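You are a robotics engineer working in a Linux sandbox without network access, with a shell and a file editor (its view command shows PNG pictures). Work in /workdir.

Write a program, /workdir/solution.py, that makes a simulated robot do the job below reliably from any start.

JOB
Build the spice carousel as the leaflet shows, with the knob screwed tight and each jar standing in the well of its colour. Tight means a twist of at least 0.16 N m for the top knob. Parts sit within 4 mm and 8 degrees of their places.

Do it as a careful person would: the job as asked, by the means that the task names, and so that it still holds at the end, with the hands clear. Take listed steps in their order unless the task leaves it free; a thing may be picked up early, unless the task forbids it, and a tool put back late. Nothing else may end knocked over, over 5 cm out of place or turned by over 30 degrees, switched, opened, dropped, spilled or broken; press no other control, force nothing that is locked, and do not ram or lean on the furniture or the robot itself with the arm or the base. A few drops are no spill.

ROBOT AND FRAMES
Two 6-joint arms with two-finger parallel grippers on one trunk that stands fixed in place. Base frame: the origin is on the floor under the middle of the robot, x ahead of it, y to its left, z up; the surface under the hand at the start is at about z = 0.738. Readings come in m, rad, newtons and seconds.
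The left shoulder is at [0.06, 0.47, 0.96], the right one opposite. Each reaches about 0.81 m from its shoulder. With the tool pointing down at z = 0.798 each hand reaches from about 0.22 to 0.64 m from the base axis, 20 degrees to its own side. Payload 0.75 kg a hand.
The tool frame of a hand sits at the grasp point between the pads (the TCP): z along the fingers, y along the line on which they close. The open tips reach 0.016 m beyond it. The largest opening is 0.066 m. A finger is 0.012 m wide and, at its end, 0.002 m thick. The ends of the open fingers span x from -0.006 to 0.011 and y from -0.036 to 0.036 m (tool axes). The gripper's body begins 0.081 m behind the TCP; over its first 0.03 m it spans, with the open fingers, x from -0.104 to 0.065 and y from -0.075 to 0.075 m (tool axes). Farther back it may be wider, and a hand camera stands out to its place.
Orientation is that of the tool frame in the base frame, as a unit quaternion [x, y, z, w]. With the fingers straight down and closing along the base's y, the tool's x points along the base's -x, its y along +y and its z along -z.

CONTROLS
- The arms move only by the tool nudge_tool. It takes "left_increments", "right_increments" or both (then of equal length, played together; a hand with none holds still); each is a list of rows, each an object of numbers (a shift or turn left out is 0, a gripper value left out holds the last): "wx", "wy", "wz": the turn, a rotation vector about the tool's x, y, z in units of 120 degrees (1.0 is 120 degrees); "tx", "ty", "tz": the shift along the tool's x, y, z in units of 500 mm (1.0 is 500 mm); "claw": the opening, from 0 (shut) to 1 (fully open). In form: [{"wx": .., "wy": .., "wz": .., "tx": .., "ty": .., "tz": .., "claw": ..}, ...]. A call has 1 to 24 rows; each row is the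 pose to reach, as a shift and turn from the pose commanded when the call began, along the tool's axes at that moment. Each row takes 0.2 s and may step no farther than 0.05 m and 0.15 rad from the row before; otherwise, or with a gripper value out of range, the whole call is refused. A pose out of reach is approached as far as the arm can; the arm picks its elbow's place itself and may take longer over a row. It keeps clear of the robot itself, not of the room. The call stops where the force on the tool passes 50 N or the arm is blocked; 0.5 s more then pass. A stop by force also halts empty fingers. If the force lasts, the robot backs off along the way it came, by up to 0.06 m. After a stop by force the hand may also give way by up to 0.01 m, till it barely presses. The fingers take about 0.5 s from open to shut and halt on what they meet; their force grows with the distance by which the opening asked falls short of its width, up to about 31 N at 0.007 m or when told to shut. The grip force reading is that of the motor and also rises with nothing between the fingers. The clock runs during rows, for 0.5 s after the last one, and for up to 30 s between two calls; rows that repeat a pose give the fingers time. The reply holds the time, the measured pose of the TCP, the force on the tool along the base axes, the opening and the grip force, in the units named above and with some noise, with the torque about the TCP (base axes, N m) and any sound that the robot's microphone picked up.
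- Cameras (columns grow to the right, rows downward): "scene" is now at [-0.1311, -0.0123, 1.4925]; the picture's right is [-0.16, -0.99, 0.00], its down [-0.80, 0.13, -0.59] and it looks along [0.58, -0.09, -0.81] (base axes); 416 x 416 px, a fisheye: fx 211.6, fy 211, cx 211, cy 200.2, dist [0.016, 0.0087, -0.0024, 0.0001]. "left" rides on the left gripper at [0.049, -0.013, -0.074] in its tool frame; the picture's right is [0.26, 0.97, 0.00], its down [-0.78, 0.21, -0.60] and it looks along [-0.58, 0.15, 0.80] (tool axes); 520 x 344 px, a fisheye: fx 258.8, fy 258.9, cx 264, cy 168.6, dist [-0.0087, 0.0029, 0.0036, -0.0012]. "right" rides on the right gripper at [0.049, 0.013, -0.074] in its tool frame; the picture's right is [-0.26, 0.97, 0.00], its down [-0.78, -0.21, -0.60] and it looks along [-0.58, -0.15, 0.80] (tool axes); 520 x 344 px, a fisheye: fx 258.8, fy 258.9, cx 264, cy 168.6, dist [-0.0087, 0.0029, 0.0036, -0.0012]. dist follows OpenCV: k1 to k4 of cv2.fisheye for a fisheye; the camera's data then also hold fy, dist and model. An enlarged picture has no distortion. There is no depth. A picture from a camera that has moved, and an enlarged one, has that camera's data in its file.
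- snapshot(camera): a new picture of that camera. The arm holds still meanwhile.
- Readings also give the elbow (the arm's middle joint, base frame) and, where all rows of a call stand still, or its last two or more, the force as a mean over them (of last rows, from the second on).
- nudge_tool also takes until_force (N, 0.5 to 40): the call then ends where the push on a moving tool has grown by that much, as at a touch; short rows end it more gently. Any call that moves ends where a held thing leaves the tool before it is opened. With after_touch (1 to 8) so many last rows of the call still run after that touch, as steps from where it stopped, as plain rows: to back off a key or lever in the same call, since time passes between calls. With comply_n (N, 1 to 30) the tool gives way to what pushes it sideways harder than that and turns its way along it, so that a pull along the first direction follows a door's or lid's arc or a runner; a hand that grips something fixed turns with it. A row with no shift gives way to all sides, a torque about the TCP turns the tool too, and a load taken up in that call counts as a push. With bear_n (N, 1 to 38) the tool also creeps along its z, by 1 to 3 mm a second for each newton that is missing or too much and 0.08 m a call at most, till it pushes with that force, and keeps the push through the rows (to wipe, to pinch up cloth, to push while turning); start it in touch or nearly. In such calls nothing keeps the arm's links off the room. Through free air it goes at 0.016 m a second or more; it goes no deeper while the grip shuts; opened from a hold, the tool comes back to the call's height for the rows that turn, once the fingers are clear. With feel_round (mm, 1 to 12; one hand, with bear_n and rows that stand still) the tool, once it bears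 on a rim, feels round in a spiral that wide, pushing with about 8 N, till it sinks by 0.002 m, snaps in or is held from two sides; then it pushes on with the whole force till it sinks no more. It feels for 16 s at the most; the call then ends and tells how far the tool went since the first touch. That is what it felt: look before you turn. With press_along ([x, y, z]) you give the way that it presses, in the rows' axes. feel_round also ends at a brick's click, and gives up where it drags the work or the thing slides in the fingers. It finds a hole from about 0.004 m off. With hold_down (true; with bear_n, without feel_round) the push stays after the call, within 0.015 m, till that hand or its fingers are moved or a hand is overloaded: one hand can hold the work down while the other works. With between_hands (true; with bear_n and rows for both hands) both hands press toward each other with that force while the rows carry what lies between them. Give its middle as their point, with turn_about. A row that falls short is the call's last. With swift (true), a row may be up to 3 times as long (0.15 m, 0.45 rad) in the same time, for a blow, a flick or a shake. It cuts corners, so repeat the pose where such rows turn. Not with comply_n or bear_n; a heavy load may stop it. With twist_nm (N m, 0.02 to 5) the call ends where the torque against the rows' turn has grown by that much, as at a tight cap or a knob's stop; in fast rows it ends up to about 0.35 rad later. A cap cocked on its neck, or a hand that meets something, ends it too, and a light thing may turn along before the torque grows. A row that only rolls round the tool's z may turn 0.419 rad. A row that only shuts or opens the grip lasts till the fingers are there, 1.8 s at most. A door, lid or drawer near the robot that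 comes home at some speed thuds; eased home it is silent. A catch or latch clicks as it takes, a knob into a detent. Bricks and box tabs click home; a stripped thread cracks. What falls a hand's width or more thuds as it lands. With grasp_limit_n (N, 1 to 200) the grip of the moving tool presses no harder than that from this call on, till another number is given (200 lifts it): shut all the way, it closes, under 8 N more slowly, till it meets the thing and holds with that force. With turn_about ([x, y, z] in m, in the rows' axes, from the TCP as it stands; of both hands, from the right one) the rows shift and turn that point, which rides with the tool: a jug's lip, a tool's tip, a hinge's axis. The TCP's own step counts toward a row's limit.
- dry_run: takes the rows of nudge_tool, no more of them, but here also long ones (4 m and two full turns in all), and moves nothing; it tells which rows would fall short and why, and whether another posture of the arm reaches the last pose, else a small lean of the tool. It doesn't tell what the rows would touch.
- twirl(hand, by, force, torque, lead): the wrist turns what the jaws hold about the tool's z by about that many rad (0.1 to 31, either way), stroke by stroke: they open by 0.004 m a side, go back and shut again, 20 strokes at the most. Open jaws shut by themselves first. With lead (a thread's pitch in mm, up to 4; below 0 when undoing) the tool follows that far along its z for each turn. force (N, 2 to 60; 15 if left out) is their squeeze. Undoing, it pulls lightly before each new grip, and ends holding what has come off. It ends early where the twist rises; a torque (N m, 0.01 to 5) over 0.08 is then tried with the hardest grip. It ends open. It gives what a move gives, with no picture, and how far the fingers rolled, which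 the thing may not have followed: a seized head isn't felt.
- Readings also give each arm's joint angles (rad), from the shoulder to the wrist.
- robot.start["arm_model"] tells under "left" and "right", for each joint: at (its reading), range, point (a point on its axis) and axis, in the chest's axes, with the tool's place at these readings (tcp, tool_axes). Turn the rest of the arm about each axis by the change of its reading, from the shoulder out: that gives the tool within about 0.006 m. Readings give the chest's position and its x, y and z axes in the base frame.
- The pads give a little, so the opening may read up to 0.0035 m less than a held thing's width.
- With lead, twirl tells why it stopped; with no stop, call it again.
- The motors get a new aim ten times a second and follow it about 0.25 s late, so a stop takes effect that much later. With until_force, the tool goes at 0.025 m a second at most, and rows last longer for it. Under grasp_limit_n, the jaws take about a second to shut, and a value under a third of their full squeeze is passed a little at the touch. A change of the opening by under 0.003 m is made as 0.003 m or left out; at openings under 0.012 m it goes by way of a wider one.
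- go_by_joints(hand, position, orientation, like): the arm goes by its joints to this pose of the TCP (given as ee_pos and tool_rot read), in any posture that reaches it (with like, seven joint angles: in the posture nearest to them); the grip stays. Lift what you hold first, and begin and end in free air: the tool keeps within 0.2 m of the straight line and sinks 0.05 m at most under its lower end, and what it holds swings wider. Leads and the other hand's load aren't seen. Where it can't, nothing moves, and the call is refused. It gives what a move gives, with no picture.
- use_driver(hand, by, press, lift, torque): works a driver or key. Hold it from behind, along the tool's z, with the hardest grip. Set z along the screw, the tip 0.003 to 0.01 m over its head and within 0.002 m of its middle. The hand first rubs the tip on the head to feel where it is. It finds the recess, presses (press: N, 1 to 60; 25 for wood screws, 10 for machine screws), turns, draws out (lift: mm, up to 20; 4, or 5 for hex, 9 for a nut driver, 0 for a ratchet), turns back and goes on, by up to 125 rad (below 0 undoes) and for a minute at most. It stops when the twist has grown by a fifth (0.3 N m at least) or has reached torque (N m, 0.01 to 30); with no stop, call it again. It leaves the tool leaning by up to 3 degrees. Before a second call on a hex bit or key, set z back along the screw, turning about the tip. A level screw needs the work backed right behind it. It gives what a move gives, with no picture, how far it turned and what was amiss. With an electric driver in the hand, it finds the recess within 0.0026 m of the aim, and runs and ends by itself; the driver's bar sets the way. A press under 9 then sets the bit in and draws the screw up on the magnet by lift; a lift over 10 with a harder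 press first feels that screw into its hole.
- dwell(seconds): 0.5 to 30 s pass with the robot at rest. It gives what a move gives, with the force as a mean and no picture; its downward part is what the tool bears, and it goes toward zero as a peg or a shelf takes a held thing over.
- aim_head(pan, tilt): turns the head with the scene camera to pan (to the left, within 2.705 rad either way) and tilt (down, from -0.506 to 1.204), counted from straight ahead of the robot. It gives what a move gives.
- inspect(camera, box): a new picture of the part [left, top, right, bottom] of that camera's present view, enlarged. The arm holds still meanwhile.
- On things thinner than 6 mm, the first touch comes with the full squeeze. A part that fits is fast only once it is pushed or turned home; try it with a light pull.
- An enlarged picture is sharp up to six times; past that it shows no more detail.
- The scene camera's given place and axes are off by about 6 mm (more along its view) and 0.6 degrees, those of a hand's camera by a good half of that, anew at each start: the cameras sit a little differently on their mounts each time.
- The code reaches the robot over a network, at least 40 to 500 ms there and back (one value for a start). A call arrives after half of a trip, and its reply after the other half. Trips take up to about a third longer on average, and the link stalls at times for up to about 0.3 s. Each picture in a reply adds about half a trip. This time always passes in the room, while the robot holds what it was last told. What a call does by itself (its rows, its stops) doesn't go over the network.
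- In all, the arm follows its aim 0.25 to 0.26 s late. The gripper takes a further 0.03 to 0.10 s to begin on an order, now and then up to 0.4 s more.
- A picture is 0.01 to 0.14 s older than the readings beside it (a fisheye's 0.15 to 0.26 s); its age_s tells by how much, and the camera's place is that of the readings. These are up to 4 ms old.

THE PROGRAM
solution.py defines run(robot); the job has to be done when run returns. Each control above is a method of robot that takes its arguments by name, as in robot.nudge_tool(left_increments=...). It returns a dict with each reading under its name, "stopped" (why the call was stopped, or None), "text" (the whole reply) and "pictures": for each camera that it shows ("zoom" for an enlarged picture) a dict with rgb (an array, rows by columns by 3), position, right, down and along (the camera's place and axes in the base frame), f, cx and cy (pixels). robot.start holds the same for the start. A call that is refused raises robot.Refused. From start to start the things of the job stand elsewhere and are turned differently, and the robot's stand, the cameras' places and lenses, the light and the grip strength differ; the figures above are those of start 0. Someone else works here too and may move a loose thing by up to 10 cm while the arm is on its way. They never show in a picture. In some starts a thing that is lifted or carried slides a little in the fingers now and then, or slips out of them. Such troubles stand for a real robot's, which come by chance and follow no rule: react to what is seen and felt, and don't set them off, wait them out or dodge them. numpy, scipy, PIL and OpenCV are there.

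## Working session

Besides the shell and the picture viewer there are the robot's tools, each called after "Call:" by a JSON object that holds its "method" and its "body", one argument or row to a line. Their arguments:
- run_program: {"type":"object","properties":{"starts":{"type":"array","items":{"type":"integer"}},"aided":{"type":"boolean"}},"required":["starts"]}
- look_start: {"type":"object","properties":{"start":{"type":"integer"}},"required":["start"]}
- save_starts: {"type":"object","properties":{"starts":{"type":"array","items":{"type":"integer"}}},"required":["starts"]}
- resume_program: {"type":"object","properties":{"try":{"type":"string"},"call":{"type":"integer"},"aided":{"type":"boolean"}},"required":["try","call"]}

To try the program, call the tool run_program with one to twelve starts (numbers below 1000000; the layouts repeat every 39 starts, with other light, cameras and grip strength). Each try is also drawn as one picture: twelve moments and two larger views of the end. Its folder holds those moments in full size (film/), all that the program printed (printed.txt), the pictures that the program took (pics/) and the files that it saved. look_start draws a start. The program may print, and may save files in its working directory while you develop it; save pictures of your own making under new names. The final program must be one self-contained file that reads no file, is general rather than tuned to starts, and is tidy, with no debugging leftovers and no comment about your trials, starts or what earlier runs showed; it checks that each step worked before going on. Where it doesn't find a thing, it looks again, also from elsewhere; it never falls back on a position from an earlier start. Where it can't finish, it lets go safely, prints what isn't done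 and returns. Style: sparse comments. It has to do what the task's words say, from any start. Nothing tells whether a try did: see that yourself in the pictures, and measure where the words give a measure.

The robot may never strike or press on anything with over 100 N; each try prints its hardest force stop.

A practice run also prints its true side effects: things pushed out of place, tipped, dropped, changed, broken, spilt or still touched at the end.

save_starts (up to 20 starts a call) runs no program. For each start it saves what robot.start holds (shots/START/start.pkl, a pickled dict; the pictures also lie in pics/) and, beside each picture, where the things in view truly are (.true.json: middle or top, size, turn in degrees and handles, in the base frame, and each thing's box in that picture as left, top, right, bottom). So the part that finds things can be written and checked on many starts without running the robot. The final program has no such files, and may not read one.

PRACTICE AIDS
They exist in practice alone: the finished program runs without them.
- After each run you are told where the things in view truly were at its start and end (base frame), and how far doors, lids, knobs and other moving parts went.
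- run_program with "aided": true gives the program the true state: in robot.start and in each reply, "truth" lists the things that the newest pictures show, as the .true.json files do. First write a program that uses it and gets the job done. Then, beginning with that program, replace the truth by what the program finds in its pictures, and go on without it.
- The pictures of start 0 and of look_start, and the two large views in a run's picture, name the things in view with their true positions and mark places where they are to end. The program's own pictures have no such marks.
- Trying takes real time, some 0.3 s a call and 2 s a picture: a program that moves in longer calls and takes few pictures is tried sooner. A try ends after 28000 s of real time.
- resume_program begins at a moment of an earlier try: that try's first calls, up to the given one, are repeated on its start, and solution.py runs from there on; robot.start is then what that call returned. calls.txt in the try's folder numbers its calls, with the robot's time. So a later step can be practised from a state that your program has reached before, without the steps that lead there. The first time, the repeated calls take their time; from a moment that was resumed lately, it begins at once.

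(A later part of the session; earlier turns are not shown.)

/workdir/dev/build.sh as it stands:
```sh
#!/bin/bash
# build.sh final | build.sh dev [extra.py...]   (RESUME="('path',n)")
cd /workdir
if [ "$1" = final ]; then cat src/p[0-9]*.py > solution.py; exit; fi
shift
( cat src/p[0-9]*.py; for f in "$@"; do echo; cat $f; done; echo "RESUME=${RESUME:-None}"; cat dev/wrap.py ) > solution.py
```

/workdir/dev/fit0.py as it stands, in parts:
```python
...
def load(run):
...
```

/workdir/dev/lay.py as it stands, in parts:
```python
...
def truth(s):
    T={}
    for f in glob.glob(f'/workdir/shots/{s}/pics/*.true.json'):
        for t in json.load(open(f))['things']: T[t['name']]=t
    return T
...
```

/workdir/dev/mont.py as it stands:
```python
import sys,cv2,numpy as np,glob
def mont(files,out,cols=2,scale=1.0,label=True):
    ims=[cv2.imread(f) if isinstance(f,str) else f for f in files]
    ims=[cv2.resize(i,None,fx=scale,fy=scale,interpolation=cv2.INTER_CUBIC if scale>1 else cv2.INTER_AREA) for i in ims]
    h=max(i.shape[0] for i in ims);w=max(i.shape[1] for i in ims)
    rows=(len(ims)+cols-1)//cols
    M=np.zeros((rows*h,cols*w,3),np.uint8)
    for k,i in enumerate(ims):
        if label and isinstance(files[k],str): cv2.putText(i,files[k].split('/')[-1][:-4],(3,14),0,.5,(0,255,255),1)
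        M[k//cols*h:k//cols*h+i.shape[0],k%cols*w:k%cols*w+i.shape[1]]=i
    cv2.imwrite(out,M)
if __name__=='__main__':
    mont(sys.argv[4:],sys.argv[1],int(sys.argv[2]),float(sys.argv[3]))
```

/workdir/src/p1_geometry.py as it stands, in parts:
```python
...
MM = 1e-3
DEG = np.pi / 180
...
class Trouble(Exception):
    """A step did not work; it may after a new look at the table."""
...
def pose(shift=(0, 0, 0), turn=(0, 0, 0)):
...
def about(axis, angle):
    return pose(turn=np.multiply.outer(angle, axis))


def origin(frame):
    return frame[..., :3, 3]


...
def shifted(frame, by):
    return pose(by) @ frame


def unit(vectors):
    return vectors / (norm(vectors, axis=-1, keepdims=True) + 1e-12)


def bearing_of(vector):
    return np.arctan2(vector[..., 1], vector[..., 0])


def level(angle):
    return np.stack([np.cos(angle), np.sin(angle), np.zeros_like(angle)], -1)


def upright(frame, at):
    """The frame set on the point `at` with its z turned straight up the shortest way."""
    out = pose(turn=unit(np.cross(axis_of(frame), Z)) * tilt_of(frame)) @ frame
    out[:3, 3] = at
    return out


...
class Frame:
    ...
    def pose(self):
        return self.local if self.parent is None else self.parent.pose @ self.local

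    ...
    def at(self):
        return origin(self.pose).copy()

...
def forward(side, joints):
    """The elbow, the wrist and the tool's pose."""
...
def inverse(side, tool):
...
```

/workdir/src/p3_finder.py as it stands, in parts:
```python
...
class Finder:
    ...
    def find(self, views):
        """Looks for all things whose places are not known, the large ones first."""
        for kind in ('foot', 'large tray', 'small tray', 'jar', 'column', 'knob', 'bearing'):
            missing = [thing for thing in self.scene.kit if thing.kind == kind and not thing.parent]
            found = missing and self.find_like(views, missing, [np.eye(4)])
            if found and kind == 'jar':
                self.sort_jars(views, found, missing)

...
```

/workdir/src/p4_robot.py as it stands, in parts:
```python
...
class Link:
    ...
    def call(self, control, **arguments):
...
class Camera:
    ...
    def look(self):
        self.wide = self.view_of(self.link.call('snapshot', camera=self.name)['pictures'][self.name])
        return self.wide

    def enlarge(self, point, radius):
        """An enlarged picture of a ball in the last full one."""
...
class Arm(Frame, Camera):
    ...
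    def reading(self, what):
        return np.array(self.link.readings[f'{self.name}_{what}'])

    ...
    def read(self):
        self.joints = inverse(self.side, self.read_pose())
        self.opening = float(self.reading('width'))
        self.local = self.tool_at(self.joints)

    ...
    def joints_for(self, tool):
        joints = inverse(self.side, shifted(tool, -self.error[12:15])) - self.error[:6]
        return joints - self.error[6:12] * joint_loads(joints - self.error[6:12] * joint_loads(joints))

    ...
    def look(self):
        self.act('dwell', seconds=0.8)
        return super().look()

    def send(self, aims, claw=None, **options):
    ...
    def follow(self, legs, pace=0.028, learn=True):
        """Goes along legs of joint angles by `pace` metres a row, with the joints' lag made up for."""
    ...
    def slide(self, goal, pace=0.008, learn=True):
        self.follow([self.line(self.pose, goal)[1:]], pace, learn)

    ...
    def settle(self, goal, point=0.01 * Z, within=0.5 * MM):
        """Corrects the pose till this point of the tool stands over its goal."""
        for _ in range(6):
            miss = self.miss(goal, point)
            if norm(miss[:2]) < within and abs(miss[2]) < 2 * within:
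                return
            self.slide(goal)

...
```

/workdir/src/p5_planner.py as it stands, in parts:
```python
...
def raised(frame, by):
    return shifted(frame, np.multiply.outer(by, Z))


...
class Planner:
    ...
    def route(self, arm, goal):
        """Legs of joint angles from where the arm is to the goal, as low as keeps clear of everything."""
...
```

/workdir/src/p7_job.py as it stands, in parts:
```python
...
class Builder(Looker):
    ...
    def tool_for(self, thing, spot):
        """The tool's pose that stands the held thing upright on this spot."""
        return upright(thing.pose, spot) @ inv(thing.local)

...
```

View /workdir/dev/m.png

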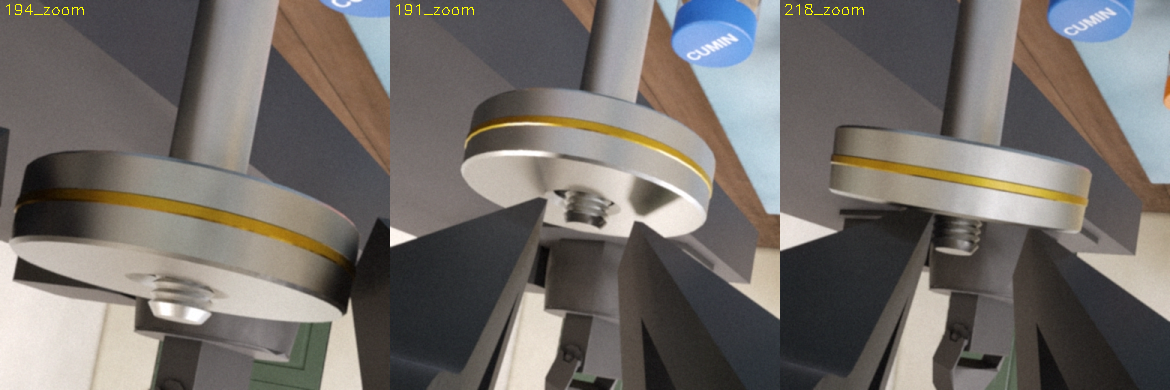

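```bash
cd /workdir && cat > /tmp/a.py <<'E'
exec(open('/workdir/dev/load.py').read())
for run in ('012','013'):
  st,log=pickle.load(open(f'/workdir/runs/{run}_start1/log.pkl','rb'))
  for i,(n,k,r) in enumerate(log[144:],145):
    t=[t for t in r.get('truth',[]) if t['name']=='thrust bearing']
    print(i,n,r.get('left_ee_pos'),r.get('left_wrist_force'),r.get('left_width'),t and (t[0]['centre'],t[0]['tilt'],t[0]['foot_top_z']))
print(log[-1][2]['text'][:300])
E
python3 /tmp/a.py; cat runs/012_start1/printed.txt | head -20 | cut -c1-300; ls runs/012_start1/film
```

```text
145 snapshot None None None ([0.326, 0.011, 0.956], 1, [0.951, 0.961])
146 nudge_tool [0.3314, 0.015, 0.9585] [0.1, 0.2, 2.1] 0.0374 ([0.327, 0.012, 0.943], 1, [0.938, 0.948])
147 dwell [0.3314, 0.015, 0.9585] [0.2, -0.6, 3.1] 0.0374 ([0.327, 0.012, 0.943], 1, [0.938, 0.948])
148 snapshot None None None ([0.327, 0.012, 0.943], 1, [0.938, 0.948])
149 nudge_tool [0.3327, 0.0144, 0.9534] [0.0, 3.3, 14.8] 0.0374 ([0.327, 0.011, 0.938], 1, [0.933, 0.943])
150 dwell [0.3327, 0.0144, 0.9534] [-0.4, 3.6, 14.0] 0.0374 ([0.327, 0.011, 0.938], 1, [0.933, 0.943])
151 snapshot None None None ([0.327, 0.011, 0.938], 1, [0.933, 0.943])
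152 nudge_tool [0.3335, 0.0153, 0.8651] [-2.2, 0.9, -0.2] 0.0088 ([0.328, 0.011, 0.93], 7, [0.922, 0.937])
145 snapshot None None None ([0.326, 0.011, 0.956], 1, [0.951, 0.961])
146 nudge_tool [0.3314, 0.015, 0.9585] [0.1, 0.2, 2.1] 0.0374 ([0.327, 0.012, 0.943], 1, [0.938, 0.948])
147 dwell [0.3314, 0.015, 0.9585] [0.2, -0.6, 3.1] 0.0374 ([0.327, 0.012, 0.943], 1, [0.938, 0.948])
148 snapshot None None None ([0.327, 0.012, 0.943], 1, [0.938, 0.948])
149 nudge_tool [0.3323, 0.0145, 0.9551] [-0.6, 3.4, 8.5] 0.0374 ([0.327, 0.012, 0.94], 1, [0.935, 0.945])
150 nudge_tool [0.3322, 0.0146, 0.9549] [-8.8, 9.6, 7.1] 0.0374 ([0.327, 0.012, 0.939], 1, [0.934, 0.945])
151 nudge_tool [0.3319, 0.0149, 0.9546] [9.0, -7.7, 3.9] 0.0374 ([0.327, 0.012, 0.939], 1, [0.934, 0.944])
152 nudge_tool [0.332, 0.0146, 0.9532] [9.3, -6.9, 2.5] 0.0374 ([0.327, 0.012, 0.938], 1, [0.933, 0.943])
153 nudge_tool [0.3321, 0.0144, 0.953] [8.9, -7.4, 2.8] 0.0374 ([0.327, 0.012, 0.938], 1, [0.933, 0.943])
154 nudge_tool [0.3321, 0.0144, 0.9529] [-9.7, 9.8, 5.8] 0.0374 ([0.327, 0.012, 0.938], 1, [0.932, 0.943])
155 nudge_tool [0.3322, 0.0144, 0.9528] [-9.4, 8.4, 4.5] 0.0374 ([0.327, 0.012, 0.937], 1, [0.932, 0.942])
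156 nudge_tool [0.332, 0.0145, 0.9528] [10.8, -10.6, 0.7] 0.0374 ([0.327, 0.012, 0.937], 1, [0.932, 0.942])
157 nudge_tool [0.3325, 0.0144, 0.9527] [9.0, -7.8, 2.7] 0.0374 ([0.328, 0.012, 0.937], 1, [0.932, 0.942])
158 nudge_tool [0.3325, 0.0144, 0.9526] [9.5, -7.3, 0.3] 0.0374 ([0.327, 0.012, 0.937], 1, [0.932, 0.942])
159 nudge_tool [0.333, 0.0143, 0.9523] [-9.0, 10.1, 4.8] 0.0374 ([0.328, 0.011, 0.937], 1, [0.932, 0.942])
clock: 380.6
left_ee_pos: [0.333, 0.0143, 0.9523]
left_tool_rot: [0.811, 0.402, -0.378, 0.193]
left_wrist_force: [-9.0, 10.1, 4.8]
left_torque: [-0.09, -0.12, 0.15]
left_width: 0.0374
left_gripper_force: 30.2
left_joint angles: [0.74, 0.564, 0.0, 1.353, 0.923, 1.274, -1.792]
left_elbow: [0.2161, 0.3
g
    try: return f(s,*a,**k)
                ~^^^^^^^^^^
  File "solution.py", line 1434, in bring
    return {'jar': self.set_in_well, 'knob': self.screw_on}.get(thing.kind, self.thread_on)(thing, move.put)
           ~~~~~~~~~~~~~~~~~~~~~~~~~~~~~~~~~~~~~~~~~~~~~~~~~~~~~~~~~~~~~~~~~~~~~~~~~~~~~~~~^^^^^^^^^^^^^^^^^
  File "solution.py", line 1471, in g
    try: return f(s,*a,**k)
                ~^^^^^^^^^^
  File "solution.py", line 1386, in thread_on
    arm.slide(shifted(tool, self.seat_of(thing) - foot.top - 3 * MM * Z), 0.008, learn=False)
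    ~~~~~~~~~^^^^^^^^^^^^^^^^^^^^^^^^^^^^^^^^^^^^^^^^^^^^^^^^^^^^^^^^^^^^^^^^^^^^^^^^^^^^^^^^
  File "solution.py", line 1487, in _slide2
    _slide(s,goal,pace,learn)
    ~~~~~~^^^^^^^^^^^^^^^^^^^
  File "solution.py", line 932, in slide
    self.follow([self.line(self.pose, goal)[1:]], pace, learn)
    ~~~~~~~~~~~^^^^^^^^^^^^^^^^^^^^^^^^^^^^^^^^^^^^^^^^^^^^^^^
  File "solution.py", line 920, in follow
    self.send(np.array(aims[first:first + 24]))
00_0s.png
01_29s.png
02_48s.png
03_67s.png
04_83s.png
05_105s.png
06_136s.png
07_172s.png
08_203s.png
09_240s.png
10_284s.png
11_324s.png
```

```bash
cd /workdir && cat > dev/x1.py <<'E'
_ease=Builder.ease
def ease(self,arm,tool,*a,**k):
    if len(REC.log)<148: return _ease(self,arm,tool,*a,**k)
    b=self.scene.parts['bearing'];foot=self.scene.foot
    sh=foot.top-14*self.scene.mm*Z
    def rel(): return ((b.at-sh)*1e3).round(1)
    for c in range(24):
        aside=.4*MM*np.sqrt(c)*level(c*137.5*DEG)
        arm.slide(shifted(tool,aside+10*MM*Z),.003,learn=False);up=rel()
        arm.slide(shifted(tool,aside+1*MM*Z),.003,learn=False)
        t=REC.truth['thrust bearing'];print(c,(aside*1e3).round(1)[:2],up,rel(),arm.reading('wrist_force'),t['centre'][2],t['tilt'])
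    raise Trouble('x')
Builder.ease=ease
E
RESUME="('/workdir/runs/012_start1/log.pkl',148)" dev/build.sh dev dev/trace.py dev/x1.py
```

```text
(no output)
```

Call:
{"method": "resume_program", "body": {
  "try": "012_start1",
  "call": 148,
  "aided": true
}}

```text
start 1: the program ran to its end; ended at 405 s after 48 calls; force stops 0; side effects: carousel bearing is still touched; picture: runs/016_start1/film.png
truly, at the start (base frame, m): carousel foot middle [0.429, 0.017, 0.846], turned -89.0 degrees; thrust bearing middle [0.356, -0.128, 0.749], turned -5.0 degrees; wooden column middle [0.454, -0.15, 0.774], turned 131.0 degrees; paprika jar middle [0.427, 0.228, 0.776], turned 166.0 degrees; turmeric jar middle [0.301, -0.367, 0.776], turned 144.0 degrees; oregano jar middle [0.332, 0.442, 0.776], turned -11.0 degrees; cumin jar middle [0.269, -0.161, 0.776], turned 26.0 degrees; ginger jar middle [0.566, -0.121, 0.776], turned 147.0 degrees; large carousel tray middle [0.601, 0.416, 0.76], turned -118.0 degrees; cayenne jar middle [0.315, 0.009, 0.776], turned -104.0 degrees; sumac jar middle [0.538, 0.126, 0.776], turned -13.0 degrees; cloves jar middle [0.564, 0.231, 0.776], turned 66.0 degrees; nutmeg jar middle [0.322, 0.373, 0.776], turned -107.0 degrees; small carousel tray middle [0.463, -0.267, 0.781], turned 83.0 degrees; top knob middle [0.347, 0.21, 0.754], turned -124.0 degrees; leaflet middle [0.746, -0.028, 0.877], turned -91.0 degrees
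truly, at the end (base frame, m): carousel foot middle [0.328, 0.012, 0.847], turned -87.0 degrees; thrust bearing middle [0.328, 0.011, 0.938], turned -95.0 degrees; wooden column middle [0.454, -0.15, 0.774], turned 131.0 degrees; paprika jar middle [0.427, 0.228, 0.776], turned 166.0 degrees; turmeric jar middle [0.301, -0.367, 0.776], turned 144.0 degrees; oregano jar middle [0.332, 0.442, 0.776], turned -11.0 degrees; cumin jar middle [0.269, -0.161, 0.776], turned 26.0 degrees; ginger jar middle [0.566, -0.121, 0.776], turned 147.0 degrees; large carousel tray middle [0.601, 0.416, 0.76], turned -118.0 degrees; cayenne jar middle [0.301, -0.257, 0.776], turned -123.0 degrees; sumac jar middle [0.538, 0.126, 0.776], turned -13.0 degrees; cloves jar middle [0.564, 0.231, 0.776], turned 66.0 degrees; nutmeg jar middle [0.322, 0.373, 0.776], turned -107.0 degrees; small carousel tray middle [0.463, -0.267, 0.781], turned 83.0 degrees; top knob middle [0.347, 0.21, 0.754], turned -124.0 degrees; leaflet middle [0.746, -0.028, 0.877], turned -91.0 degrees
0 [0. 0.] [0.7 1.9 2.6] [1.2 1.3 1. ] [3.1 1.1 9.8] 0.939 0
1 [-0.3  0.3] [0.8 2.  1.2] [1.1 1.4 1. ] [0.7 2.3 9.4] 0.939 1
2 [ 0.  -0.6] [1.  1.5 1. ] [ 2.2 -0.3  1.4] [1.3 2.1 7.6] 0.94 1
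3 [0.4 0.5] [1.7 1.7 1. ] [1.8 1.2 0.6] [ 2.8  0.6 10.6] 0.939 1
4 [-0.8 -0.1] [1.2 1.8 0.5] [ 1.2  0.7 -0.1] [2.1 1.  7.3] 0.939 1
5 [ 0.8 -0.5] [ 1.2  1.  -0.1] [ 1.3  0.6 -0.2] [ 3.3  0.1 10.5] 0.938 0
6 [-0.3  0.9] [1.  1.8 0.2] [ 1.2  0.5 -0.5] [ 2.3 -3.   7.1] 0.938 1
7 [-0.5 -0.9] [0.6 2.5 0.4] [ 1.2  0.3 -0.5] [-3.2  5.5  8.4] 0.938 0
8 [1.1 0.4] [ 1.   2.  -0.2] [ 1.1  0.9 -0.6] [ 3.1 -2.2  6.6] 0.938 0
9 [-1.1  0.5] [ 0.6  2.  -0.2] [ 1.   0.9 -0.6] [ 2.9 -3.7  5.3] 0.938 1
10 [ 0.5 -1.1] [ 0.7  2.  -0.2] [ 1.5  0.  -0.6] [-5.8  7.4  4. ] 0.938 1
11 [0.4 1.3] [ 0.9  1.7 -0.3] [ 1.1  0.8 -0.8] [ 3.  -1.8  9.4] 0.938 1
12 [-1.2 -0.7] [ 0.4  1.8 -0.5] [ 1.1  0.8 -0.9] [4.3 1.2 9.9] 0.938 1
13 [ 1.4 -0.3] [ 1.   0.9 -0.8] [ 1.8 -0.4 -0.8] [ 4.1 -0.8 10. ] 0.938 1
14 [-0.9  1.2] [-0.4  3.9  0.2] [-0.   2.  -0.5] [-0.9  1.   4.6] 0.938 1
15 [-0.2 -1.5] [ 0.7  0.9 -1. ] [ 0.8 -0.2 -1. ] [2.4 0.7 7.8] 0.938 0
16 [1.2 1. ] [ 0.5  1.6 -0.7] [ 0.7  0.8 -1.1] [ 3.9 -2.4  5.8] 0.937 1
17 [-1.6  0.1] [ 0.2  1.6 -0.7] [ 0.5  0.8 -1.1] [ 4.2 -3.1  6.9] 0.937 1
18 [ 1.2 -1.2] [ 0.6  1.2 -1.2] [ 2.  -1.4 -0.6] [0.2 0.  5.7] 0.938 1
19 [-0.1  1.7] [ 0.6  3.  -0.6] [ 0.9  1.5 -1.3] [ 1.3 -3.1  5.4] 0.937 1
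20 [-1.1 -1.4] [ 1.1  1.3 -1.3] [ 0.9  1.2 -1.5] [-1.6  3.3  5.7] 0.937 1
21 [1.8 0.2] [ 1.4  2.4 -0.9] [ 0.9  1.3 -1.3] [ 2.4 -0.1  9. ] 0.937 0
22 [-1.5  1.1] [-0.   3.3 -0.8] [ 1.   1.6 -1.2] [ 2.2 -1.   7.7] 0.937 0
23 [ 0.4 -1.9] [ 1.4  0.9 -1.1] [ 2.   0.  -1.1] [4.1 1.6 9.3] 0.938 0
[('build', 1457), ('bring', 1450), ('thread_on', 1384), ('ease', 1527)] Trouble('x')
calls 196 cpu 34
```

```bash
cd /workdir && cat > /tmp/a.py <<'E'
exec(open('/workdir/dev/load.py').read())
st,log=pickle.load(open(f'/workdir/runs/016_start1/log.pkl','rb'))
for i,(n,k,r) in enumerate(log[130:170],131):
    if n=='nudge_tool':
      rows=k.get('left_increments')
      print(i,len(rows),r['left_ee_pos'],r['left_wrist_force'],r['left_torque'],r['left_joint angles'])
E
python3 /tmp/a.py
```

```text
132 4 [0.3436, -0.1255, 0.764] [-3.0, 9.2, 4.6] [0.13, -0.11, 0.15] [1.237, 0.99, 0.0, 1.218, -1.203, 0.4, 1.593]
133 2 [0.3441, -0.1263, 0.7632] [-3.1, 10.0, 5.9] [-0.09, 0.12, -0.11] [1.239, 0.997, 0.0, 1.211, -1.208, 0.407, 1.593]
134 3 [0.3442, -0.1266, 0.7635] [-2.5, 9.4, 4.0] [-0.13, 0.03, -0.21] [1.239, 0.997, 0.0, 1.21, -1.208, 0.408, 1.595]
135 5 [0.3431, -0.1274, 0.7844] [4.0, -11.0, -8.3] [-0.13, 0.04, -0.23] [1.241, 0.951, 0.0, 1.222, -1.14, 0.422, 1.522]
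138 24 [0.3519, -0.0261, 0.9716] [7.6, -12.0, -1.8] [-0.15, -0.21, 0.05] [0.963, 0.562, 0.0, 1.1, 0.243, 1.152, -0.543]
139 14 [0.335, 0.0144, 0.9832] [1.2, -0.6, 2.0] [0.13, 0.07, -0.19] [0.742, 0.536, 0.0, 1.281, 0.88, 1.335, -1.702]
142 2 [0.3311, 0.0136, 0.9759] [10.2, -10.1, -2.0] [0.15, 0.07, -0.22] [0.747, 0.538, 0.0, 1.309, 0.894, 1.316, -1.726]
143 2 [0.3311, 0.0139, 0.9714] [1.2, 0.1, 2.3] [0.06, 0.19, -0.17] [0.747, 0.541, 0.0, 1.314, 0.894, 1.311, -1.735]
146 4 [0.3314, 0.015, 0.9585] [0.1, 0.2, 2.1] [0.13, 0.07, -0.23] [0.744, 0.555, 0.0, 1.34, 0.904, 1.29, -1.766]
149 2 [0.3317, 0.0153, 0.9565] [-6.1, 5.6, 1.0] [0.13, 0.11, -0.22] [0.744, 0.559, 0.0, 1.34, 0.904, 1.288, -1.766]
150 4 [0.3324, 0.015, 0.9548] [3.1, 1.1, 9.8] [0.16, 0.16, -0.27] [0.74, 0.559, 0.0, 1.349, 0.92, 1.279, -1.784]
151 3 [0.3319, 0.0155, 0.9551] [2.0, -2.0, -6.1] [-0.12, -0.09, 0.1] [0.742, 0.555, 0.0, 1.351, 0.909, 1.279, -1.778]
152 4 [0.3322, 0.0151, 0.9548] [0.7, 2.3, 9.4] [0.14, 0.06, -0.14] [0.74, 0.557, 0.0, 1.354, 0.92, 1.278, -1.787]
153 3 [0.3321, 0.0151, 0.9549] [-8.2, 7.4, -1.8] [-0.1, -0.1, 0.16] [0.742, 0.559, 0.0, 1.347, 0.913, 1.283, -1.777]
154 3 [0.3333, 0.0135, 0.9552] [1.3, 2.1, 7.6] [0.13, 0.17, -0.23] [0.742, 0.56, 0.0, 1.347, 0.92, 1.276, -1.789]
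155 3 [0.3326, 0.0152, 0.9549] [6.4, -7.3, -6.3] [-0.15, -0.1, 0.15] [0.744, 0.557, 0.0, 1.346, 0.906, 1.281, -1.782]
156 4 [0.3329, 0.015, 0.9544] [2.8, 0.6, 10.6] [0.1, 0.17, -0.22] [0.74, 0.559, 0.0, 1.353, 0.922, 1.278, -1.792]
157 3 [0.3322, 0.0153, 0.9544] [1.4, -2.0, -7.1] [-0.14, -0.04, 0.12] [0.744, 0.557, 0.0, 1.347, 0.906, 1.279, -1.777]
158 3 [0.3323, 0.0145, 0.9537] [2.1, 1.0, 7.3] [0.16, 0.15, -0.21] [0.74, 0.559, 0.0, 1.354, 0.922, 1.274, -1.792]
159 3 [0.3322, 0.0144, 0.9538] [-9.4, 7.1, -2.9] [-0.14, -0.1, 0.2] [0.744, 0.562, 0.0, 1.342, 0.908, 1.283, -1.773]
160 3 [0.3325, 0.0142, 0.9536] [3.3, 0.1, 10.5] [0.1, 0.16, -0.2] [0.74, 0.564, 0.0, 1.346, 0.92, 1.281, -1.784]
161 3 [0.332, 0.0153, 0.9541] [4.3, -6.3, -6.7] [-0.13, 0.0, 0.16] [0.744, 0.557, 0.0, 1.349, 0.908, 1.278, -1.777]
162 3 [0.3323, 0.0143, 0.9533] [2.3, -3.0, 7.1] [0.07, 0.09, -0.18] [0.742, 0.559, 0.0, 1.356, 0.923, 1.271, -1.792]
163 3 [0.3316, 0.0158, 0.9543] [-1.7, 1.7, -8.6] [-0.15, -0.11, 0.17] [0.744, 0.557, 0.0, 1.349, 0.901, 1.279, -1.768]
164 4 [0.3323, 0.0139, 0.9534] [-3.2, 5.5, 8.4] [0.07, -0.1, 0.06] [0.744, 0.562, 0.0, 1.347, 0.915, 1.276, -1.775]
165 3 [0.3321, 0.0154, 0.9537] [0.8, -3.0, -7.9] [-0.09, -0.11, 0.22] [0.744, 0.56, 0.0, 1.346, 0.904, 1.281, -1.77]
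166 3 [0.3323, 0.0146, 0.9532] [3.1, -2.2, 6.6] [0.1, 0.13, -0.15] [0.742, 0.56, 0.0, 1.353, 0.918, 1.276, -1.784]
167 3 [0.3316, 0.0154, 0.9537] [5.3, -5.8, -7.6] [-0.17, -0.09, 0.19] [0.745, 0.555, 0.0, 1.353, 0.904, 1.276, -1.772]
168 3 [0.3321, 0.0147, 0.9532] [2.9, -3.7, 5.3] [-0.01, -0.07, 0.06] [0.742, 0.555, 0.0, 1.361, 0.923, 1.267, -1.791]
169 3 [0.3318, 0.0154, 0.9537] [-8.6, 6.3, -1.2] [-0.15, -0.12, 0.21] [0.744, 0.559, 0.0, 1.347, 0.904, 1.281, -1.772]
170 2 [0.3326, 0.0136, 0.9533] [-5.8, 7.4, 4.0] [0.19, 0.16, -0.19] [0.744, 0.564, 0.0, 1.344, 0.915, 1.278, -1.782]
```

```bash
cd /workdir && cat > dev/x1.py <<'E'
_ease=Builder.ease
def ease(self,arm,tool,*a,**k):
    if len(REC.log)<148: return _ease(self,arm,tool,*a,**k)
    b=self.scene.parts['bearing'];foot=self.scene.foot
    sh=foot.top-14*self.scene.mm*Z
    def rel(): return ((b.at-sh)*1e3).round(1)
    def rep(*a): print(*a,rel(),arm.reading('wrist_force'),((arm.joints-arm.aim)*1e3).round(1))
    tool=raised(tool,.046)
    arm.slide(raised(tool,.03));rep()
    for c in range(5):
        aside=.4*MM*np.sqrt(c)*level(c*137.5*DEG)
        arm.slide(shifted(tool,aside+10*MM*Z),.003,learn=False);rep('up',aside*1e3)
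        arm.slide(shifted(tool,aside+1*MM*Z),.003,learn=False);rep('dn',aside*1e3)
    for d in [-1]*7+[2]*13+[-2]*13:
        arm.send(inverse(arm.side,raised(forward(arm.side,arm.aim)[2],d*MM))[None]);rep(d)
    raise Trouble('x')
Builder.ease=ease
E
RESUME="('/workdir/runs/012_start1/log.pkl',148)" dev/build.sh dev dev/trace.py dev/x1.py
```

```text
(no output)
```

Call:
{"method": "resume_program", "body": {
  "try": "012_start1",
  "call": 148,
  "aided": true
}}

```text
start 1: the program ran to its end; ended at 391 s after 44 calls; force stops 0; side effects: carousel bearing is still touched; picture: runs/017_start1/film.png
truly, at the start (base frame, m): carousel foot middle [0.429, 0.017, 0.846], turned -89.0 degrees; thrust bearing middle [0.356, -0.128, 0.749], turned -5.0 degrees; wooden column middle [0.454, -0.15, 0.774], turned 131.0 degrees; paprika jar middle [0.427, 0.228, 0.776], turned 166.0 degrees; turmeric jar middle [0.301, -0.367, 0.776], turned 144.0 degrees; oregano jar middle [0.332, 0.442, 0.776], turned -11.0 degrees; cumin jar middle [0.269, -0.161, 0.776], turned 26.0 degrees; ginger jar middle [0.566, -0.121, 0.776], turned 147.0 degrees; large carousel tray middle [0.601, 0.416, 0.76], turned -118.0 degrees; cayenne jar middle [0.315, 0.009, 0.776], turned -104.0 degrees; sumac jar middle [0.538, 0.126, 0.776], turned -13.0 degrees; cloves jar middle [0.564, 0.231, 0.776], turned 66.0 degrees; nutmeg jar middle [0.322, 0.373, 0.776], turned -107.0 degrees; small carousel tray middle [0.463, -0.267, 0.781], turned 83.0 degrees; top knob middle [0.347, 0.21, 0.754], turned -124.0 degrees; leaflet middle [0.746, -0.028, 0.877], turned -91.0 degrees
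truly, at the end (base frame, m): carousel foot middle [0.327, 0.012, 0.846], turned -85.0 degrees; thrust bearing middle [0.327, 0.013, 0.971], turned -96.0 degrees; wooden column middle [0.454, -0.15, 0.774], turned 131.0 degrees; paprika jar middle [0.427, 0.228, 0.776], turned 166.0 degrees; turmeric jar middle [0.301, -0.367, 0.776], turned 144.0 degrees; oregano jar middle [0.332, 0.442, 0.776], turned -11.0 degrees; cumin jar middle [0.269, -0.161, 0.776], turned 26.0 degrees; ginger jar middle [0.566, -0.121, 0.776], turned 147.0 degrees; large carousel tray middle [0.601, 0.416, 0.76], turned -118.0 degrees; cayenne jar middle [0.301, -0.257, 0.776], turned -123.0 degrees; sumac jar middle [0.538, 0.126, 0.776], turned -13.0 degrees; cloves jar middle [0.564, 0.231, 0.776], turned 66.0 degrees; nutmeg jar middle [0.322, 0.373, 0.776], turned -107.0 degrees; small carousel tray middle [0.463, -0.267, 0.781], turned 83.0 degrees; top knob middle [0.347, 0.21, 0.754], turned -124.0 degrees; leaflet middle [0.746, -0.028, 0.877], turned -91.0 degrees
1.7 39.2] [ 1.7 -1.1  2.1] [-2.7 10.  -1.7 -7.3  5.7 -2.3]
-1 [ 0.5  1.8 38.4] [ 1.8 -0.7  3.5] [-2.7  9.4 -1.3 -7.4  5.9 -2.1]
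-1 [ 0.6  1.6 37.6] [ 1.6 -1.2  2.5] [-2.7 10.6 -3.8 -7.3  7.4 -2.7]
-1 [ 0.7  1.6 37.4] [ 1.5 -1.2  3.3] [-2.7  9.6 -5.1 -8.   8.   0.8]
-1 [ 0.7  1.5 35.9] [ 1.5 -1.2  3.3] [-2.6 10.3 -4.5 -7.8  7.1 -0. ]
-1 [ 0.9  1.2 33.3] [0.1 0.7 3.3] [-2.4 13.  -3.6 -7.2  4.7 -2.8]
-1 [ 0.6  1.7 32.8] [ 1.2 -1.   2.2] [-2.8 11.1 -2.  -7.   6.  -4.6]
-1 [-0.1  2.1 30.7] [ 3.8 -2.3  2.2] [-2.2 11.3  0.8 -8.8  5.8 -2.8]
2 [-0.1  2.2 30.7] [-0.9  0.9 -0.5] [-2.3 12.8  5.2 -7.7  2.3 -7.6]
2 [-0.1  2.2 30.7] [ 1.3 -0.9 -0.5] [ -2.3  14.5   9.1  -6.6  -1.2 -12.2]
2 [-0.3  2.5 30.7] [-4.2  3.  -1.8] [ -2.5  16.7  12.3  -6.   -2.3 -10.6]
2 [-1.1  2.9 30.8] [-5.5  4.9 -3. ] [ -2.6  18.5  16.8  -3.3  -2.1 -11.5]
2 [-0.4  1.8 34.4] [-6.5  5.6 -2. ] [-2.9 20.6  9.5 -0.8  0.6 -7.7]
2 [-0.1  2.3 34.1] [-4.4  3.2 -3.3] [-2.1 21.3 12.2 -7.  -3.2 -3.7]
2 [-0.3  2.7 35.2] [-4.8  3.6 -3.4] [-2.8 22.2 14.6 -5.1 -2.5 -5.1]
2 [ 0.2  2.4 37.1] [-4.3  4.8 -3.7] [-2.9 23.5 12.5 -5.6 -2.7 -2.9]
2 [ 0.2  2.4 38.1] [-3.6  3.8 -3.9] [-2.7 25.2 12.6 -6.3 -2.4 -3.3]
2 [ 0.1  2.4 39.5] [-3.6  3.1 -4.9] [-2.2 26.2 12.3 -7.1 -1.6 -2.5]
2 [ 0.   2.4 40.3] [-2.2  1.9 -4.7] [-2.5 28.8 12.7 -6.1 -0.8 -4.2]
2 [ 0.1  2.4 41.4] [-2.1  1.4 -3.9] [-2.6 29.4 14.4 -5.7 -2.1 -6.1]
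2 [ 0.3  2.3 42.4] [-0.7  1.  -5.3] [-2.5 31.2 14.1 -6.7 -2.4 -4.6]
-2 [ 0.3  2.3 42.4] [-1.3  0.3 -4.3] [-2.5 30.   9.5 -7.6  1.3  0.1]
-2 [ 0.4  2.3 42.4] [ 1.8 -1.2 -1.1] [-2.7 28.1  6.4 -7.2  3.8  1.2]
-2 [ 0.4  2.2 42.4] [ 2.7 -1.6 -0.8] [-3.  26.2  3.4 -6.7  6.3  2.3]
-2 [ 1.   1.8 42.1] [ 4.3 -4.2  1.1] [ -2.4  25.9  -3.4 -10.5   7.9   4.9]
-2 [ 1.4  1.2 41.9] [ 6.3 -4.7  1.1] [ -2.   23.4  -5.1 -10.3   5.8   3.3]
-2 [ 0.9  2.  39. ] [ 5.4 -3.3  1. ] [ -2.2  22.3  -0.6 -10.8   5.3   1.5]
-2 [ 1.2  1.7 38.8] [ 5.  -4.4  1.6] [ -2.   20.4  -4.  -12.2   5.9   4.9]
-2 [ 1.   2.1 36.8] [ 4.1 -4.4  1.3] [ -2.3  19.9  -3.  -12.7   6.8   2. ]
-2 [ 1.1  2.1 35.4] [ 4.  -4.3  1.6] [ -2.8  18.5  -1.8 -11.    5.5   1.6]
-2 [ 1.3  2.  34.6] [ 3.1 -3.7  2.8] [ -2.4  16.7  -3.7 -13.    5.2   3.2]
-2 [ 1.3  1.6 34. ] [ 3.1 -1.8  2.9] [ -2.4  14.7  -4.1 -11.1   4.4   1.5]
-2 [ 0.7  2.1 32.2] [ 3.3 -1.9  2.1] [ -2.3  13.4  -2.9 -11.9   6.6   1. ]
-2 [ 1.   1.9 32.2] [ 1.5 -1.3  1.6] [ -2.5  11.9  -6.8 -11.9   8.7   4.2]
[('build', 1457), ('bring', 1450), ('thread_on', 1384), ('ease', 1531)] Trouble('x')
calls 192 cpu 33
```

```bash
cd /workdir && head -12 runs/017_start1/printed.txt | cut -c1-200
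```

```text
[ 0.6  3.1 67.2] [ 0.4 -1.1 -4.9] [ 0.8 36.3 16.  -7.2  0.9 -0.5]
up [0. 0. 0.] [ 2.   1.9 49.3] [ 2.5 -0.9  3. ] [  0.4   8.1  -5.1 -12.9   5.3   9.3]
dn [0. 0. 0.] [ 1.   1.5 39.6] [1.4 0.1 3.2] [-1.5  9.2 -2.4 -8.3  5.4  4.8]
up [-0.29  0.27  0.  ] [ 0.2  2.1 48.5] [ 1.3 -1.2 -6. ] [-1.3 35.6 18.1 -7.  -1.2 -3.8]
dn [-0.29  0.27  0.  ] [ 1.7  1.7 39.7] [ 1.5 -0.1  2.5] [ -1.8   9.9  -5.4 -11.3   4.6   3. ]
up [ 0.05 -0.56  0.  ] [ 1.3  1.5 48.7] [ 0.  -0.5 -6.2] [-2.1 35.4 17.2 -8.7 -1.9 -5. ]
dn [ 0.05 -0.56  0.  ] [ 0.8  2.2 39.8] [ 2.  -0.5  2.6] [ -1.7   7.7  -2.8 -13.5  10.2   5.1]
up [0.42 0.55 0.  ] [ 0.6  2.1 49. ] [ 4.1 -3.5 -3.8] [ 0.2 34.6 16.9 -9.6 -1.6 -1.7]
dn [0.42 0.55 0.  ] [ 1.6  1.5 40. ] [ 0.1 -1.   2.3] [ -0.5  13.1 -10.8 -10.2  10.9   5.9]
up [-0.79 -0.14  0.  ] [ 1.6  1.4 47.5] [ 0.9 -1.  -5.8] [-2.9 42.3  9.3 -9.5  1.5 -5.5]
dn [-0.79 -0.14  0.  ] [ 0.7  1.7 39.2] [ 1.7 -1.1  2.1] [-2.7 10.  -1.7 -7.3  5.7 -2.3]
-1 [ 0.5  1.8 38.4] [ 1.8 -0.7  3.5] [-2.7  9.4 -1.3 -7.4  5.9 -2.1]
```

```bash
cd /workdir && cat > dev/x1.py <<'E'
_ease=Builder.ease
def ease(self,arm,tool,*a,**k):
    if len(REC.log)<148: return _ease(self,arm,tool,*a,**k)
    b=self.scene.parts['bearing'];foot=self.scene.foot
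    sh=foot.top-14*self.scene.mm*Z
    def rel(): return ((b.at-sh)*1e3).round(1)
    tool=self.tool_for(b,sh)
    for c in range(16):
        aside=.45*MM*np.sqrt(c)*level(c*137.5*DEG)
        arm.slide(shifted(tool,aside+9*MM*Z),.004)
        arm.slide(shifted(tool,aside+3*MM*Z),.003)
        arm.settle(shifted(tool,aside+3*MM*Z),origin(b.local),within=.4*MM);up=rel()
        arm.slide(shifted(tool,aside-5*MM*Z),.003,learn=False)
        t=REC.truth['thrust bearing'];print(c,(aside*1e3).round(1)[:2],up,rel(),arm.reading('wrist_force'),t['centre'][2],t['tilt'])
    raise Trouble('x')
Builder.ease=ease
E
RESUME="('/workdir/runs/012_start1/log.pkl',148)" dev/build.sh dev dev/trace.py dev/x1.py
```

```text
(no output)
```

Call:
{"method": "resume_program", "body": {
  "try": "012_start1",
  "call": 148,
  "aided": true
}}

```text
start 1: the program ran to its end; ended at 472 s after 115 calls; force stops 0; side effects: carousel bearing is still touched; picture: runs/018_start1/film.png
truly, at the start (base frame, m): carousel foot middle [0.429, 0.017, 0.846], turned -89.0 degrees; thrust bearing middle [0.356, -0.128, 0.749], turned -5.0 degrees; wooden column middle [0.454, -0.15, 0.774], turned 131.0 degrees; paprika jar middle [0.427, 0.228, 0.776], turned 166.0 degrees; turmeric jar middle [0.301, -0.367, 0.776], turned 144.0 degrees; oregano jar middle [0.332, 0.442, 0.776], turned -11.0 degrees; cumin jar middle [0.269, -0.161, 0.776], turned 26.0 degrees; ginger jar middle [0.566, -0.121, 0.776], turned 147.0 degrees; large carousel tray middle [0.601, 0.416, 0.76], turned -118.0 degrees; cayenne jar middle [0.315, 0.009, 0.776], turned -104.0 degrees; sumac jar middle [0.538, 0.126, 0.776], turned -13.0 degrees; cloves jar middle [0.564, 0.231, 0.776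], turned 66.0 degrees; nutmeg jar middle [0.322, 0.373, 0.776], turned -107.0 degrees; small carousel tray middle [0.463, -0.267, 0.781], turned 83.0 degrees; top knob middle [0.347, 0.21, 0.754], turned -124.0 degrees; leaflet middle [0.746, -0.028, 0.877], turned -91.0 degrees
truly, at the end (base frame, m): carousel foot middle [0.324, 0.009, 0.847], turned -87.0 degrees; thrust bearing middle [0.326, 0.008, 0.941], turned -96.0 degrees; wooden column middle [0.454, -0.15, 0.774], turned 131.0 degrees; paprika jar middle [0.427, 0.228, 0.776], turned 166.0 degrees; turmeric jar middle [0.301, -0.367, 0.776], turned 144.0 degrees; oregano jar middle [0.332, 0.442, 0.776], turned -11.0 degrees; cumin jar middle [0.269, -0.161, 0.776], turned 26.0 degrees; ginger jar middle [0.566, -0.121, 0.776], turned 147.0 degrees; large carousel tray middle [0.601, 0.416, 0.76], turned -118.0 degrees; cayenne jar middle [0.301, -0.257, 0.776], turned -123.0 degrees; sumac jar middle [0.538, 0.126, 0.776], turned -13.0 degrees; cloves jar middle [0.564, 0.231, 0.776], turned 66.0 degrees; nutmeg jar middle [0.322, 0.373, 0.776], turned -107.0 degrees; small carousel tray middle [0.463, -0.267, 0.781], turned 83.0 degrees; top knob middle [0.347, 0.21, 0.754], turned -124.0 degrees; leaflet middle [0.746, -0.028, 0.877], turned -91.0 degrees
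0 [0. 0.] [-0.6  0.8  1.9] [0.9 0.  1.2] [-3.9  6.5  7.9] 0.94 1
1 [-0.3  0.3] [-0.3 -0.   3.2] [ 1.  -0.2  1.4] [0.2 1.1 7.5] 0.94 1
2 [ 0.1 -0.6] [ 0.2 -0.7  2.2] [ 1.3 -1.1  1.8] [3.4 0.4 8.9] 0.94 1
3 [0.5 0.6] [0.7 0.9 2.9] [ 0.9 -0.   1.1] [0.2 1.1 7. ] 0.94 1
4 [-0.9 -0.2] [-0.4 -0.3  2.9] [ 0.5 -1.2  1.8] [1.5 2.6 9.2] 0.94 1
5 [ 0.8 -0.5] [ 0.6 -0.7  2.8] [ 1.  -1.2  2.2] [0.4 2.1 8.8] 0.941 1
6 [-0.3  1.1] [-0.5  1.5  2. ] [0.2 0.9 1.1] [1.6 2.7 7.9] 0.939 1
7 [-0.5 -1.1] [ 0.3 -1.8  6.4] [ 0.9 -1.5  1.5] [0.5 2.3 6. ] 0.94 1
8 [1.2 0.4] [1.4 0.1 3.1] [ 1.5 -1.1  0.9] [1.1 1.5 6.8] 0.94 1
9 [-1.2  0.5] [-0.8  0.2  2.7] [ 0.5 -0.8  0.9] [2.  2.1 6.5] 0.939 1
10 [ 0.6 -1.3] [ 0.3 -1.3  2.3] [ 1.  -3.2  2.9] [3.4 0.  8.9] 0.941 1
11 [0.4 1.4] [0.4 1.4 3.2] [0.4 0.2 2.4] [-0.4  2.7  8.3] 0.941 1
12 [-1.4 -0.8] [-1.5 -0.   2.7] [-0.4 -1.4  2. ] [-3.8  8.4  9.7] 0.941 1
13 [ 1.6 -0.4] [ 0.1 -1.   3.3] [-0.3 -2.3  2.5] [-0.5  0.3  8.7] 0.941 1
14 [-1.   1.4] [-1.6  1.4  2.5] [-2.  -0.1  1.7] [-2.3 -0.6  6.2] 0.94 1
15 [-0.2 -1.7] [-0.4 -1.6  2.8] [ 0.1 -3.   2.1] [-3.4  3.5  7.3] 0.941 1
[('build', 1457), ('bring', 1450), ('thread_on', 1384), ('ease', 1530)] Trouble('x')
calls 263 cpu 34
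```

```bash
cd /workdir && cat > dev/x1.py <<'E'
_ease=Builder.ease
def ease(self,arm,tool,*a,**k):
    if len(REC.log)<148: return _ease(self,arm,tool,*a,**k)
    b=self.scene.parts['bearing'];foot=self.scene.foot
    sh=foot.top-14*self.scene.mm*Z
    def rel(): return ((b.at-sh)*1e3).round(1)
    o=self.arms[1]
    d=unit((o.shoulder-sh)*[1,1,0])
    cam=sh+.16*d-.012*Z
    w=pose(turn=bearing_of(-d)*Z)@about(Y,np.pi-60*DEG)
    w=shifted(w,cam-origin(w@o.mount))
    o.follow(self.planner.route(o,o.joints_for(w)))
    def rep(*a):
        t=REC.truth['thrust bearing'];print(*a,rel(),arm.reading('wrist_force'),t['centre'],t['tilt'],REC.truth['carousel foot']['centre'])
        o.look();o.enlarge(sh,.024)
    tool=self.tool_for(b,sh)
    arm.slide(shifted(tool,3*MM*Z),.003)
    arm.settle(shifted(tool,3*MM*Z),origin(b.local),within=.4*MM);rep()
    for n,wd in ((10,2),(20,3)):
        r=self.link.call('nudge_tool',left_increments=[{}]*3,bear_n=n,feel_round=wd,press_along=(-arm.pose[2,:3]).tolist());arm.read()
        print(r['stopped'],r['text'][:r['text'].find('clock')]);rep()
    raise Trouble('x')
Builder.ease=ease
E
RESUME="('/workdir/runs/012_start1/log.pkl',148)" dev/build.sh dev dev/trace.py dev/x1.py
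```

```text
(no output)
```

Call:
{"method": "resume_program", "body": {
  "try": "012_start1",
  "call": 148,
  "aided": true
}}

```text
start 1: the program ran to its end; ended at 402 s after 20 calls; force stops 0; side effects: carousel bearing is still touched; picture: runs/019_start1/film.png
truly, at the start (base frame, m): carousel foot middle [0.429, 0.017, 0.846], turned -89.0 degrees; thrust bearing middle [0.356, -0.128, 0.749], turned -5.0 degrees; wooden column middle [0.454, -0.15, 0.774], turned 131.0 degrees; paprika jar middle [0.427, 0.228, 0.776], turned 166.0 degrees; turmeric jar middle [0.301, -0.367, 0.776], turned 144.0 degrees; oregano jar middle [0.332, 0.442, 0.776], turned -11.0 degrees; cumin jar middle [0.269, -0.161, 0.776], turned 26.0 degrees; ginger jar middle [0.566, -0.121, 0.776], turned 147.0 degrees; large carousel tray middle [0.601, 0.416, 0.76], turned -118.0 degrees; cayenne jar middle [0.315, 0.009, 0.776], turned -104.0 degrees; sumac jar middle [0.538, 0.126, 0.776], turned -13.0 degrees; cloves jar middle [0.564, 0.231, 0.776], turned 66.0 degrees; nutmeg jar middle [0.322, 0.373, 0.776], turned -107.0 degrees; small carousel tray middle [0.463, -0.267, 0.781], turned 83.0 degrees; top knob middle [0.347, 0.21, 0.754], turned -124.0 degrees; leaflet middle [0.746, -0.028, 0.877], turned -91.0 degrees
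truly, at the end (base frame, m): carousel foot middle [0.326, 0.008, 0.846], turned -85.0 degrees; thrust bearing middle [0.326, 0.008, 0.935], turned -99.0 degrees; wooden column middle [0.454, -0.15, 0.774], turned 131.0 degrees; paprika jar middle [0.427, 0.228, 0.776], turned 166.0 degrees; turmeric jar middle [0.301, -0.367, 0.776], turned 144.0 degrees; oregano jar middle [0.332, 0.442, 0.776], turned -11.0 degrees; cumin jar middle [0.269, -0.161, 0.776], turned 26.0 degrees; ginger jar middle [0.566, -0.121, 0.776], turned 147.0 degrees; large carousel tray middle [0.601, 0.416, 0.76], turned -118.0 degrees; cayenne jar middle [0.301, -0.257, 0.776], turned -123.0 degrees; sumac jar middle [0.538, 0.126, 0.776], turned -13.0 degrees; cloves jar middle [0.564, 0.231, 0.776], turned 66.0 degrees; nutmeg jar middle [0.322, 0.373, 0.776], turned -107.0 degrees; small carousel tray middle [0.463, -0.267, 0.781], turned 83.0 degrees; top knob middle [0.347, 0.21, 0.754], turned -124.0 degrees; leaflet middle [0.746, -0.028, 0.877], turned -91.0 degrees
[0.7 1.4 1. ] [ 7.  -5.  -5.5] [0.327, 0.012, 0.939] 1 [0.327, 0.012, 0.846]
None 
[ 0.4 -2.9 -2.2] [-6.6  8.1  7.9] [0.326, 0.008, 0.936] 3 [0.327, 0.009, 0.846]
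None 
[-0.6 -3.3 -3.5] [-1.2  3.4 11.4] [0.325, 0.008, 0.935] 4 [0.325, 0.008, 0.846]
[('build', 1457), ('bring', 1450), ('thread_on', 1384), ('ease', 1537)] Trouble('x')
calls 168 cpu 34
```

```bash
cd /workdir && python3 dev/mont.py dev/m.png 3 1 runs/019_start1/pics/*_zoom.png; cat > /tmp/a.py <<'E'
exec(open('/workdir/dev/load.py').read())
st,log=pickle.load(open(f'/workdir/runs/019_start1/log.pkl','rb'))
for i,(n,k,r) in enumerate(log[148:],149):
    if n=='nudge_tool' and 'left_increments' in k:
      print(i,r['left_ee_pos'],r['left_wrist_force'],r['clock'], r['text'][r['text'].find('head pan'):][33:] if 'bear_n' in k else '')
E
python3 /tmp/a.py
```

```text
151 [0.3315, 0.015, 0.9561] [1.3, -1.8, 3.3] 356.6 
152 [0.3315, 0.015, 0.9561] [1.2, -1.5, 3.5] 357.4 
153 [0.3315, 0.0152, 0.9552] [-0.1, 0.0, 2.5] 358.2 
154 [0.3317, 0.015, 0.9548] [0.1, 0.0, 1.5] 359.2 
155 [0.3318, 0.015, 0.9549] [7.3, -5.1, -5.6] 360.2 
156 [0.3318, 0.015, 0.9549] [9.6, -7.5, -6.7] 361.0 
157 [0.3318, 0.015, 0.9549] [7.0, -5.0, -5.5] 361.8 
161 [0.3314, 0.012, 0.9514] [-6.6, 8.1, 7.9] 381.9 
165 [0.3307, 0.0111, 0.95] [-1.2, 3.4, 11.4] 400.3 
```

View /workdir/dev/m.png

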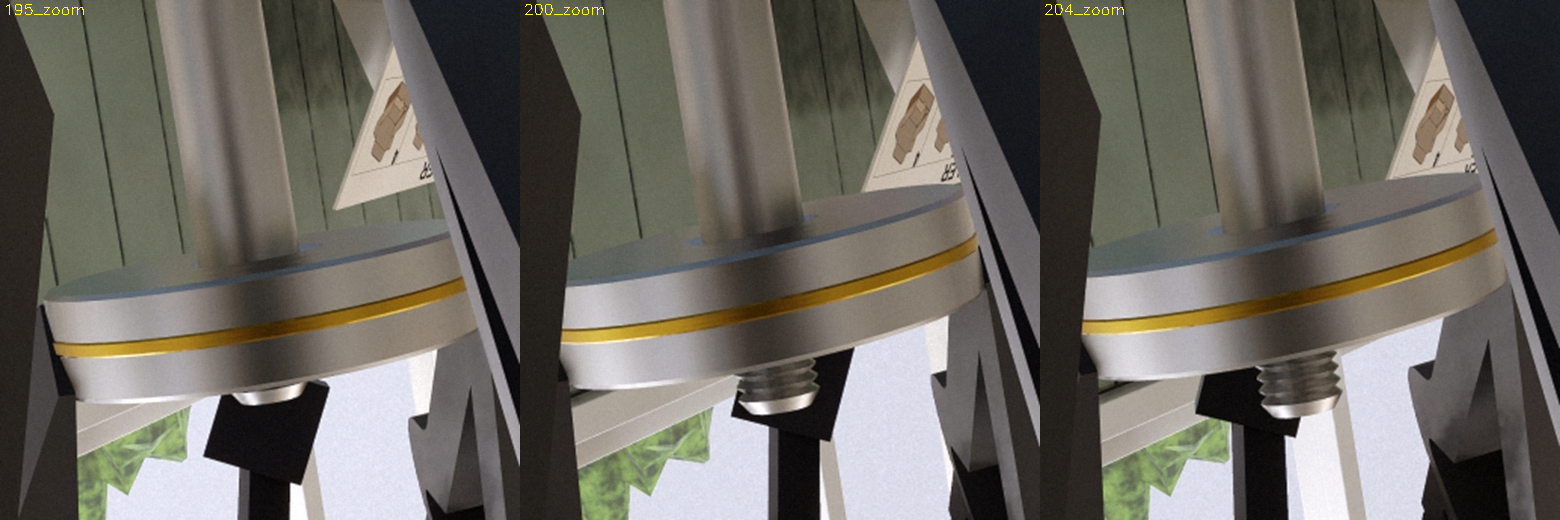

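```bash
cd /workdir && cat > dev/x1.py <<'E'
_ease=Builder.ease
def ease(self,arm,tool,*a,**k):
    if len(REC.log)<148: return _ease(self,arm,tool,*a,**k)
    b=self.scene.parts['bearing'];foot=self.scene.foot
    sh=foot.top-14*self.scene.mm*Z
    def rel(): return ((b.at-sh)*1e3).round(1)
    o=self.arms[1]
    d=unit((o.shoulder-sh)*[1,1,0])
    cam=sh+.2*d-.012*Z
    w=pose(turn=bearing_of(-d)*Z)@about(Y,np.pi-60*DEG)
    w=shifted(w,cam-origin(w@o.mount))
    o.follow(self.planner.route(o,o.joints_for(w)))
    def rep(*a):
        t=REC.truth['thrust bearing'];print(*a,rel(),arm.reading('wrist_force'),t['centre'],t['tilt'],t['yaw'],REC.truth['carousel foot']['centre'],REC.truth['carousel foot']['yaw'])
        o.look();o.enlarge(sh,.024)
    place=upright(b.pose,sh)
    for c in range(8):
        z=b.at[2]-sh[2]-(.012 if c==0 else .008)
        arm.follow(arm.joints_for(raised(place,z)@about(Z,np.array([0,5,10,15,10,5,0,-5,-10,-15,-10,-5,0])*DEG)@inv(b.local)),.004,learn=False);rep(c)
    raise Trouble('x')
Builder.ease=ease
E
RESUME="('/workdir/runs/012_start1/log.pkl',148)" dev/build.sh dev dev/trace.py dev/x1.py
```

```text
(no output)
```

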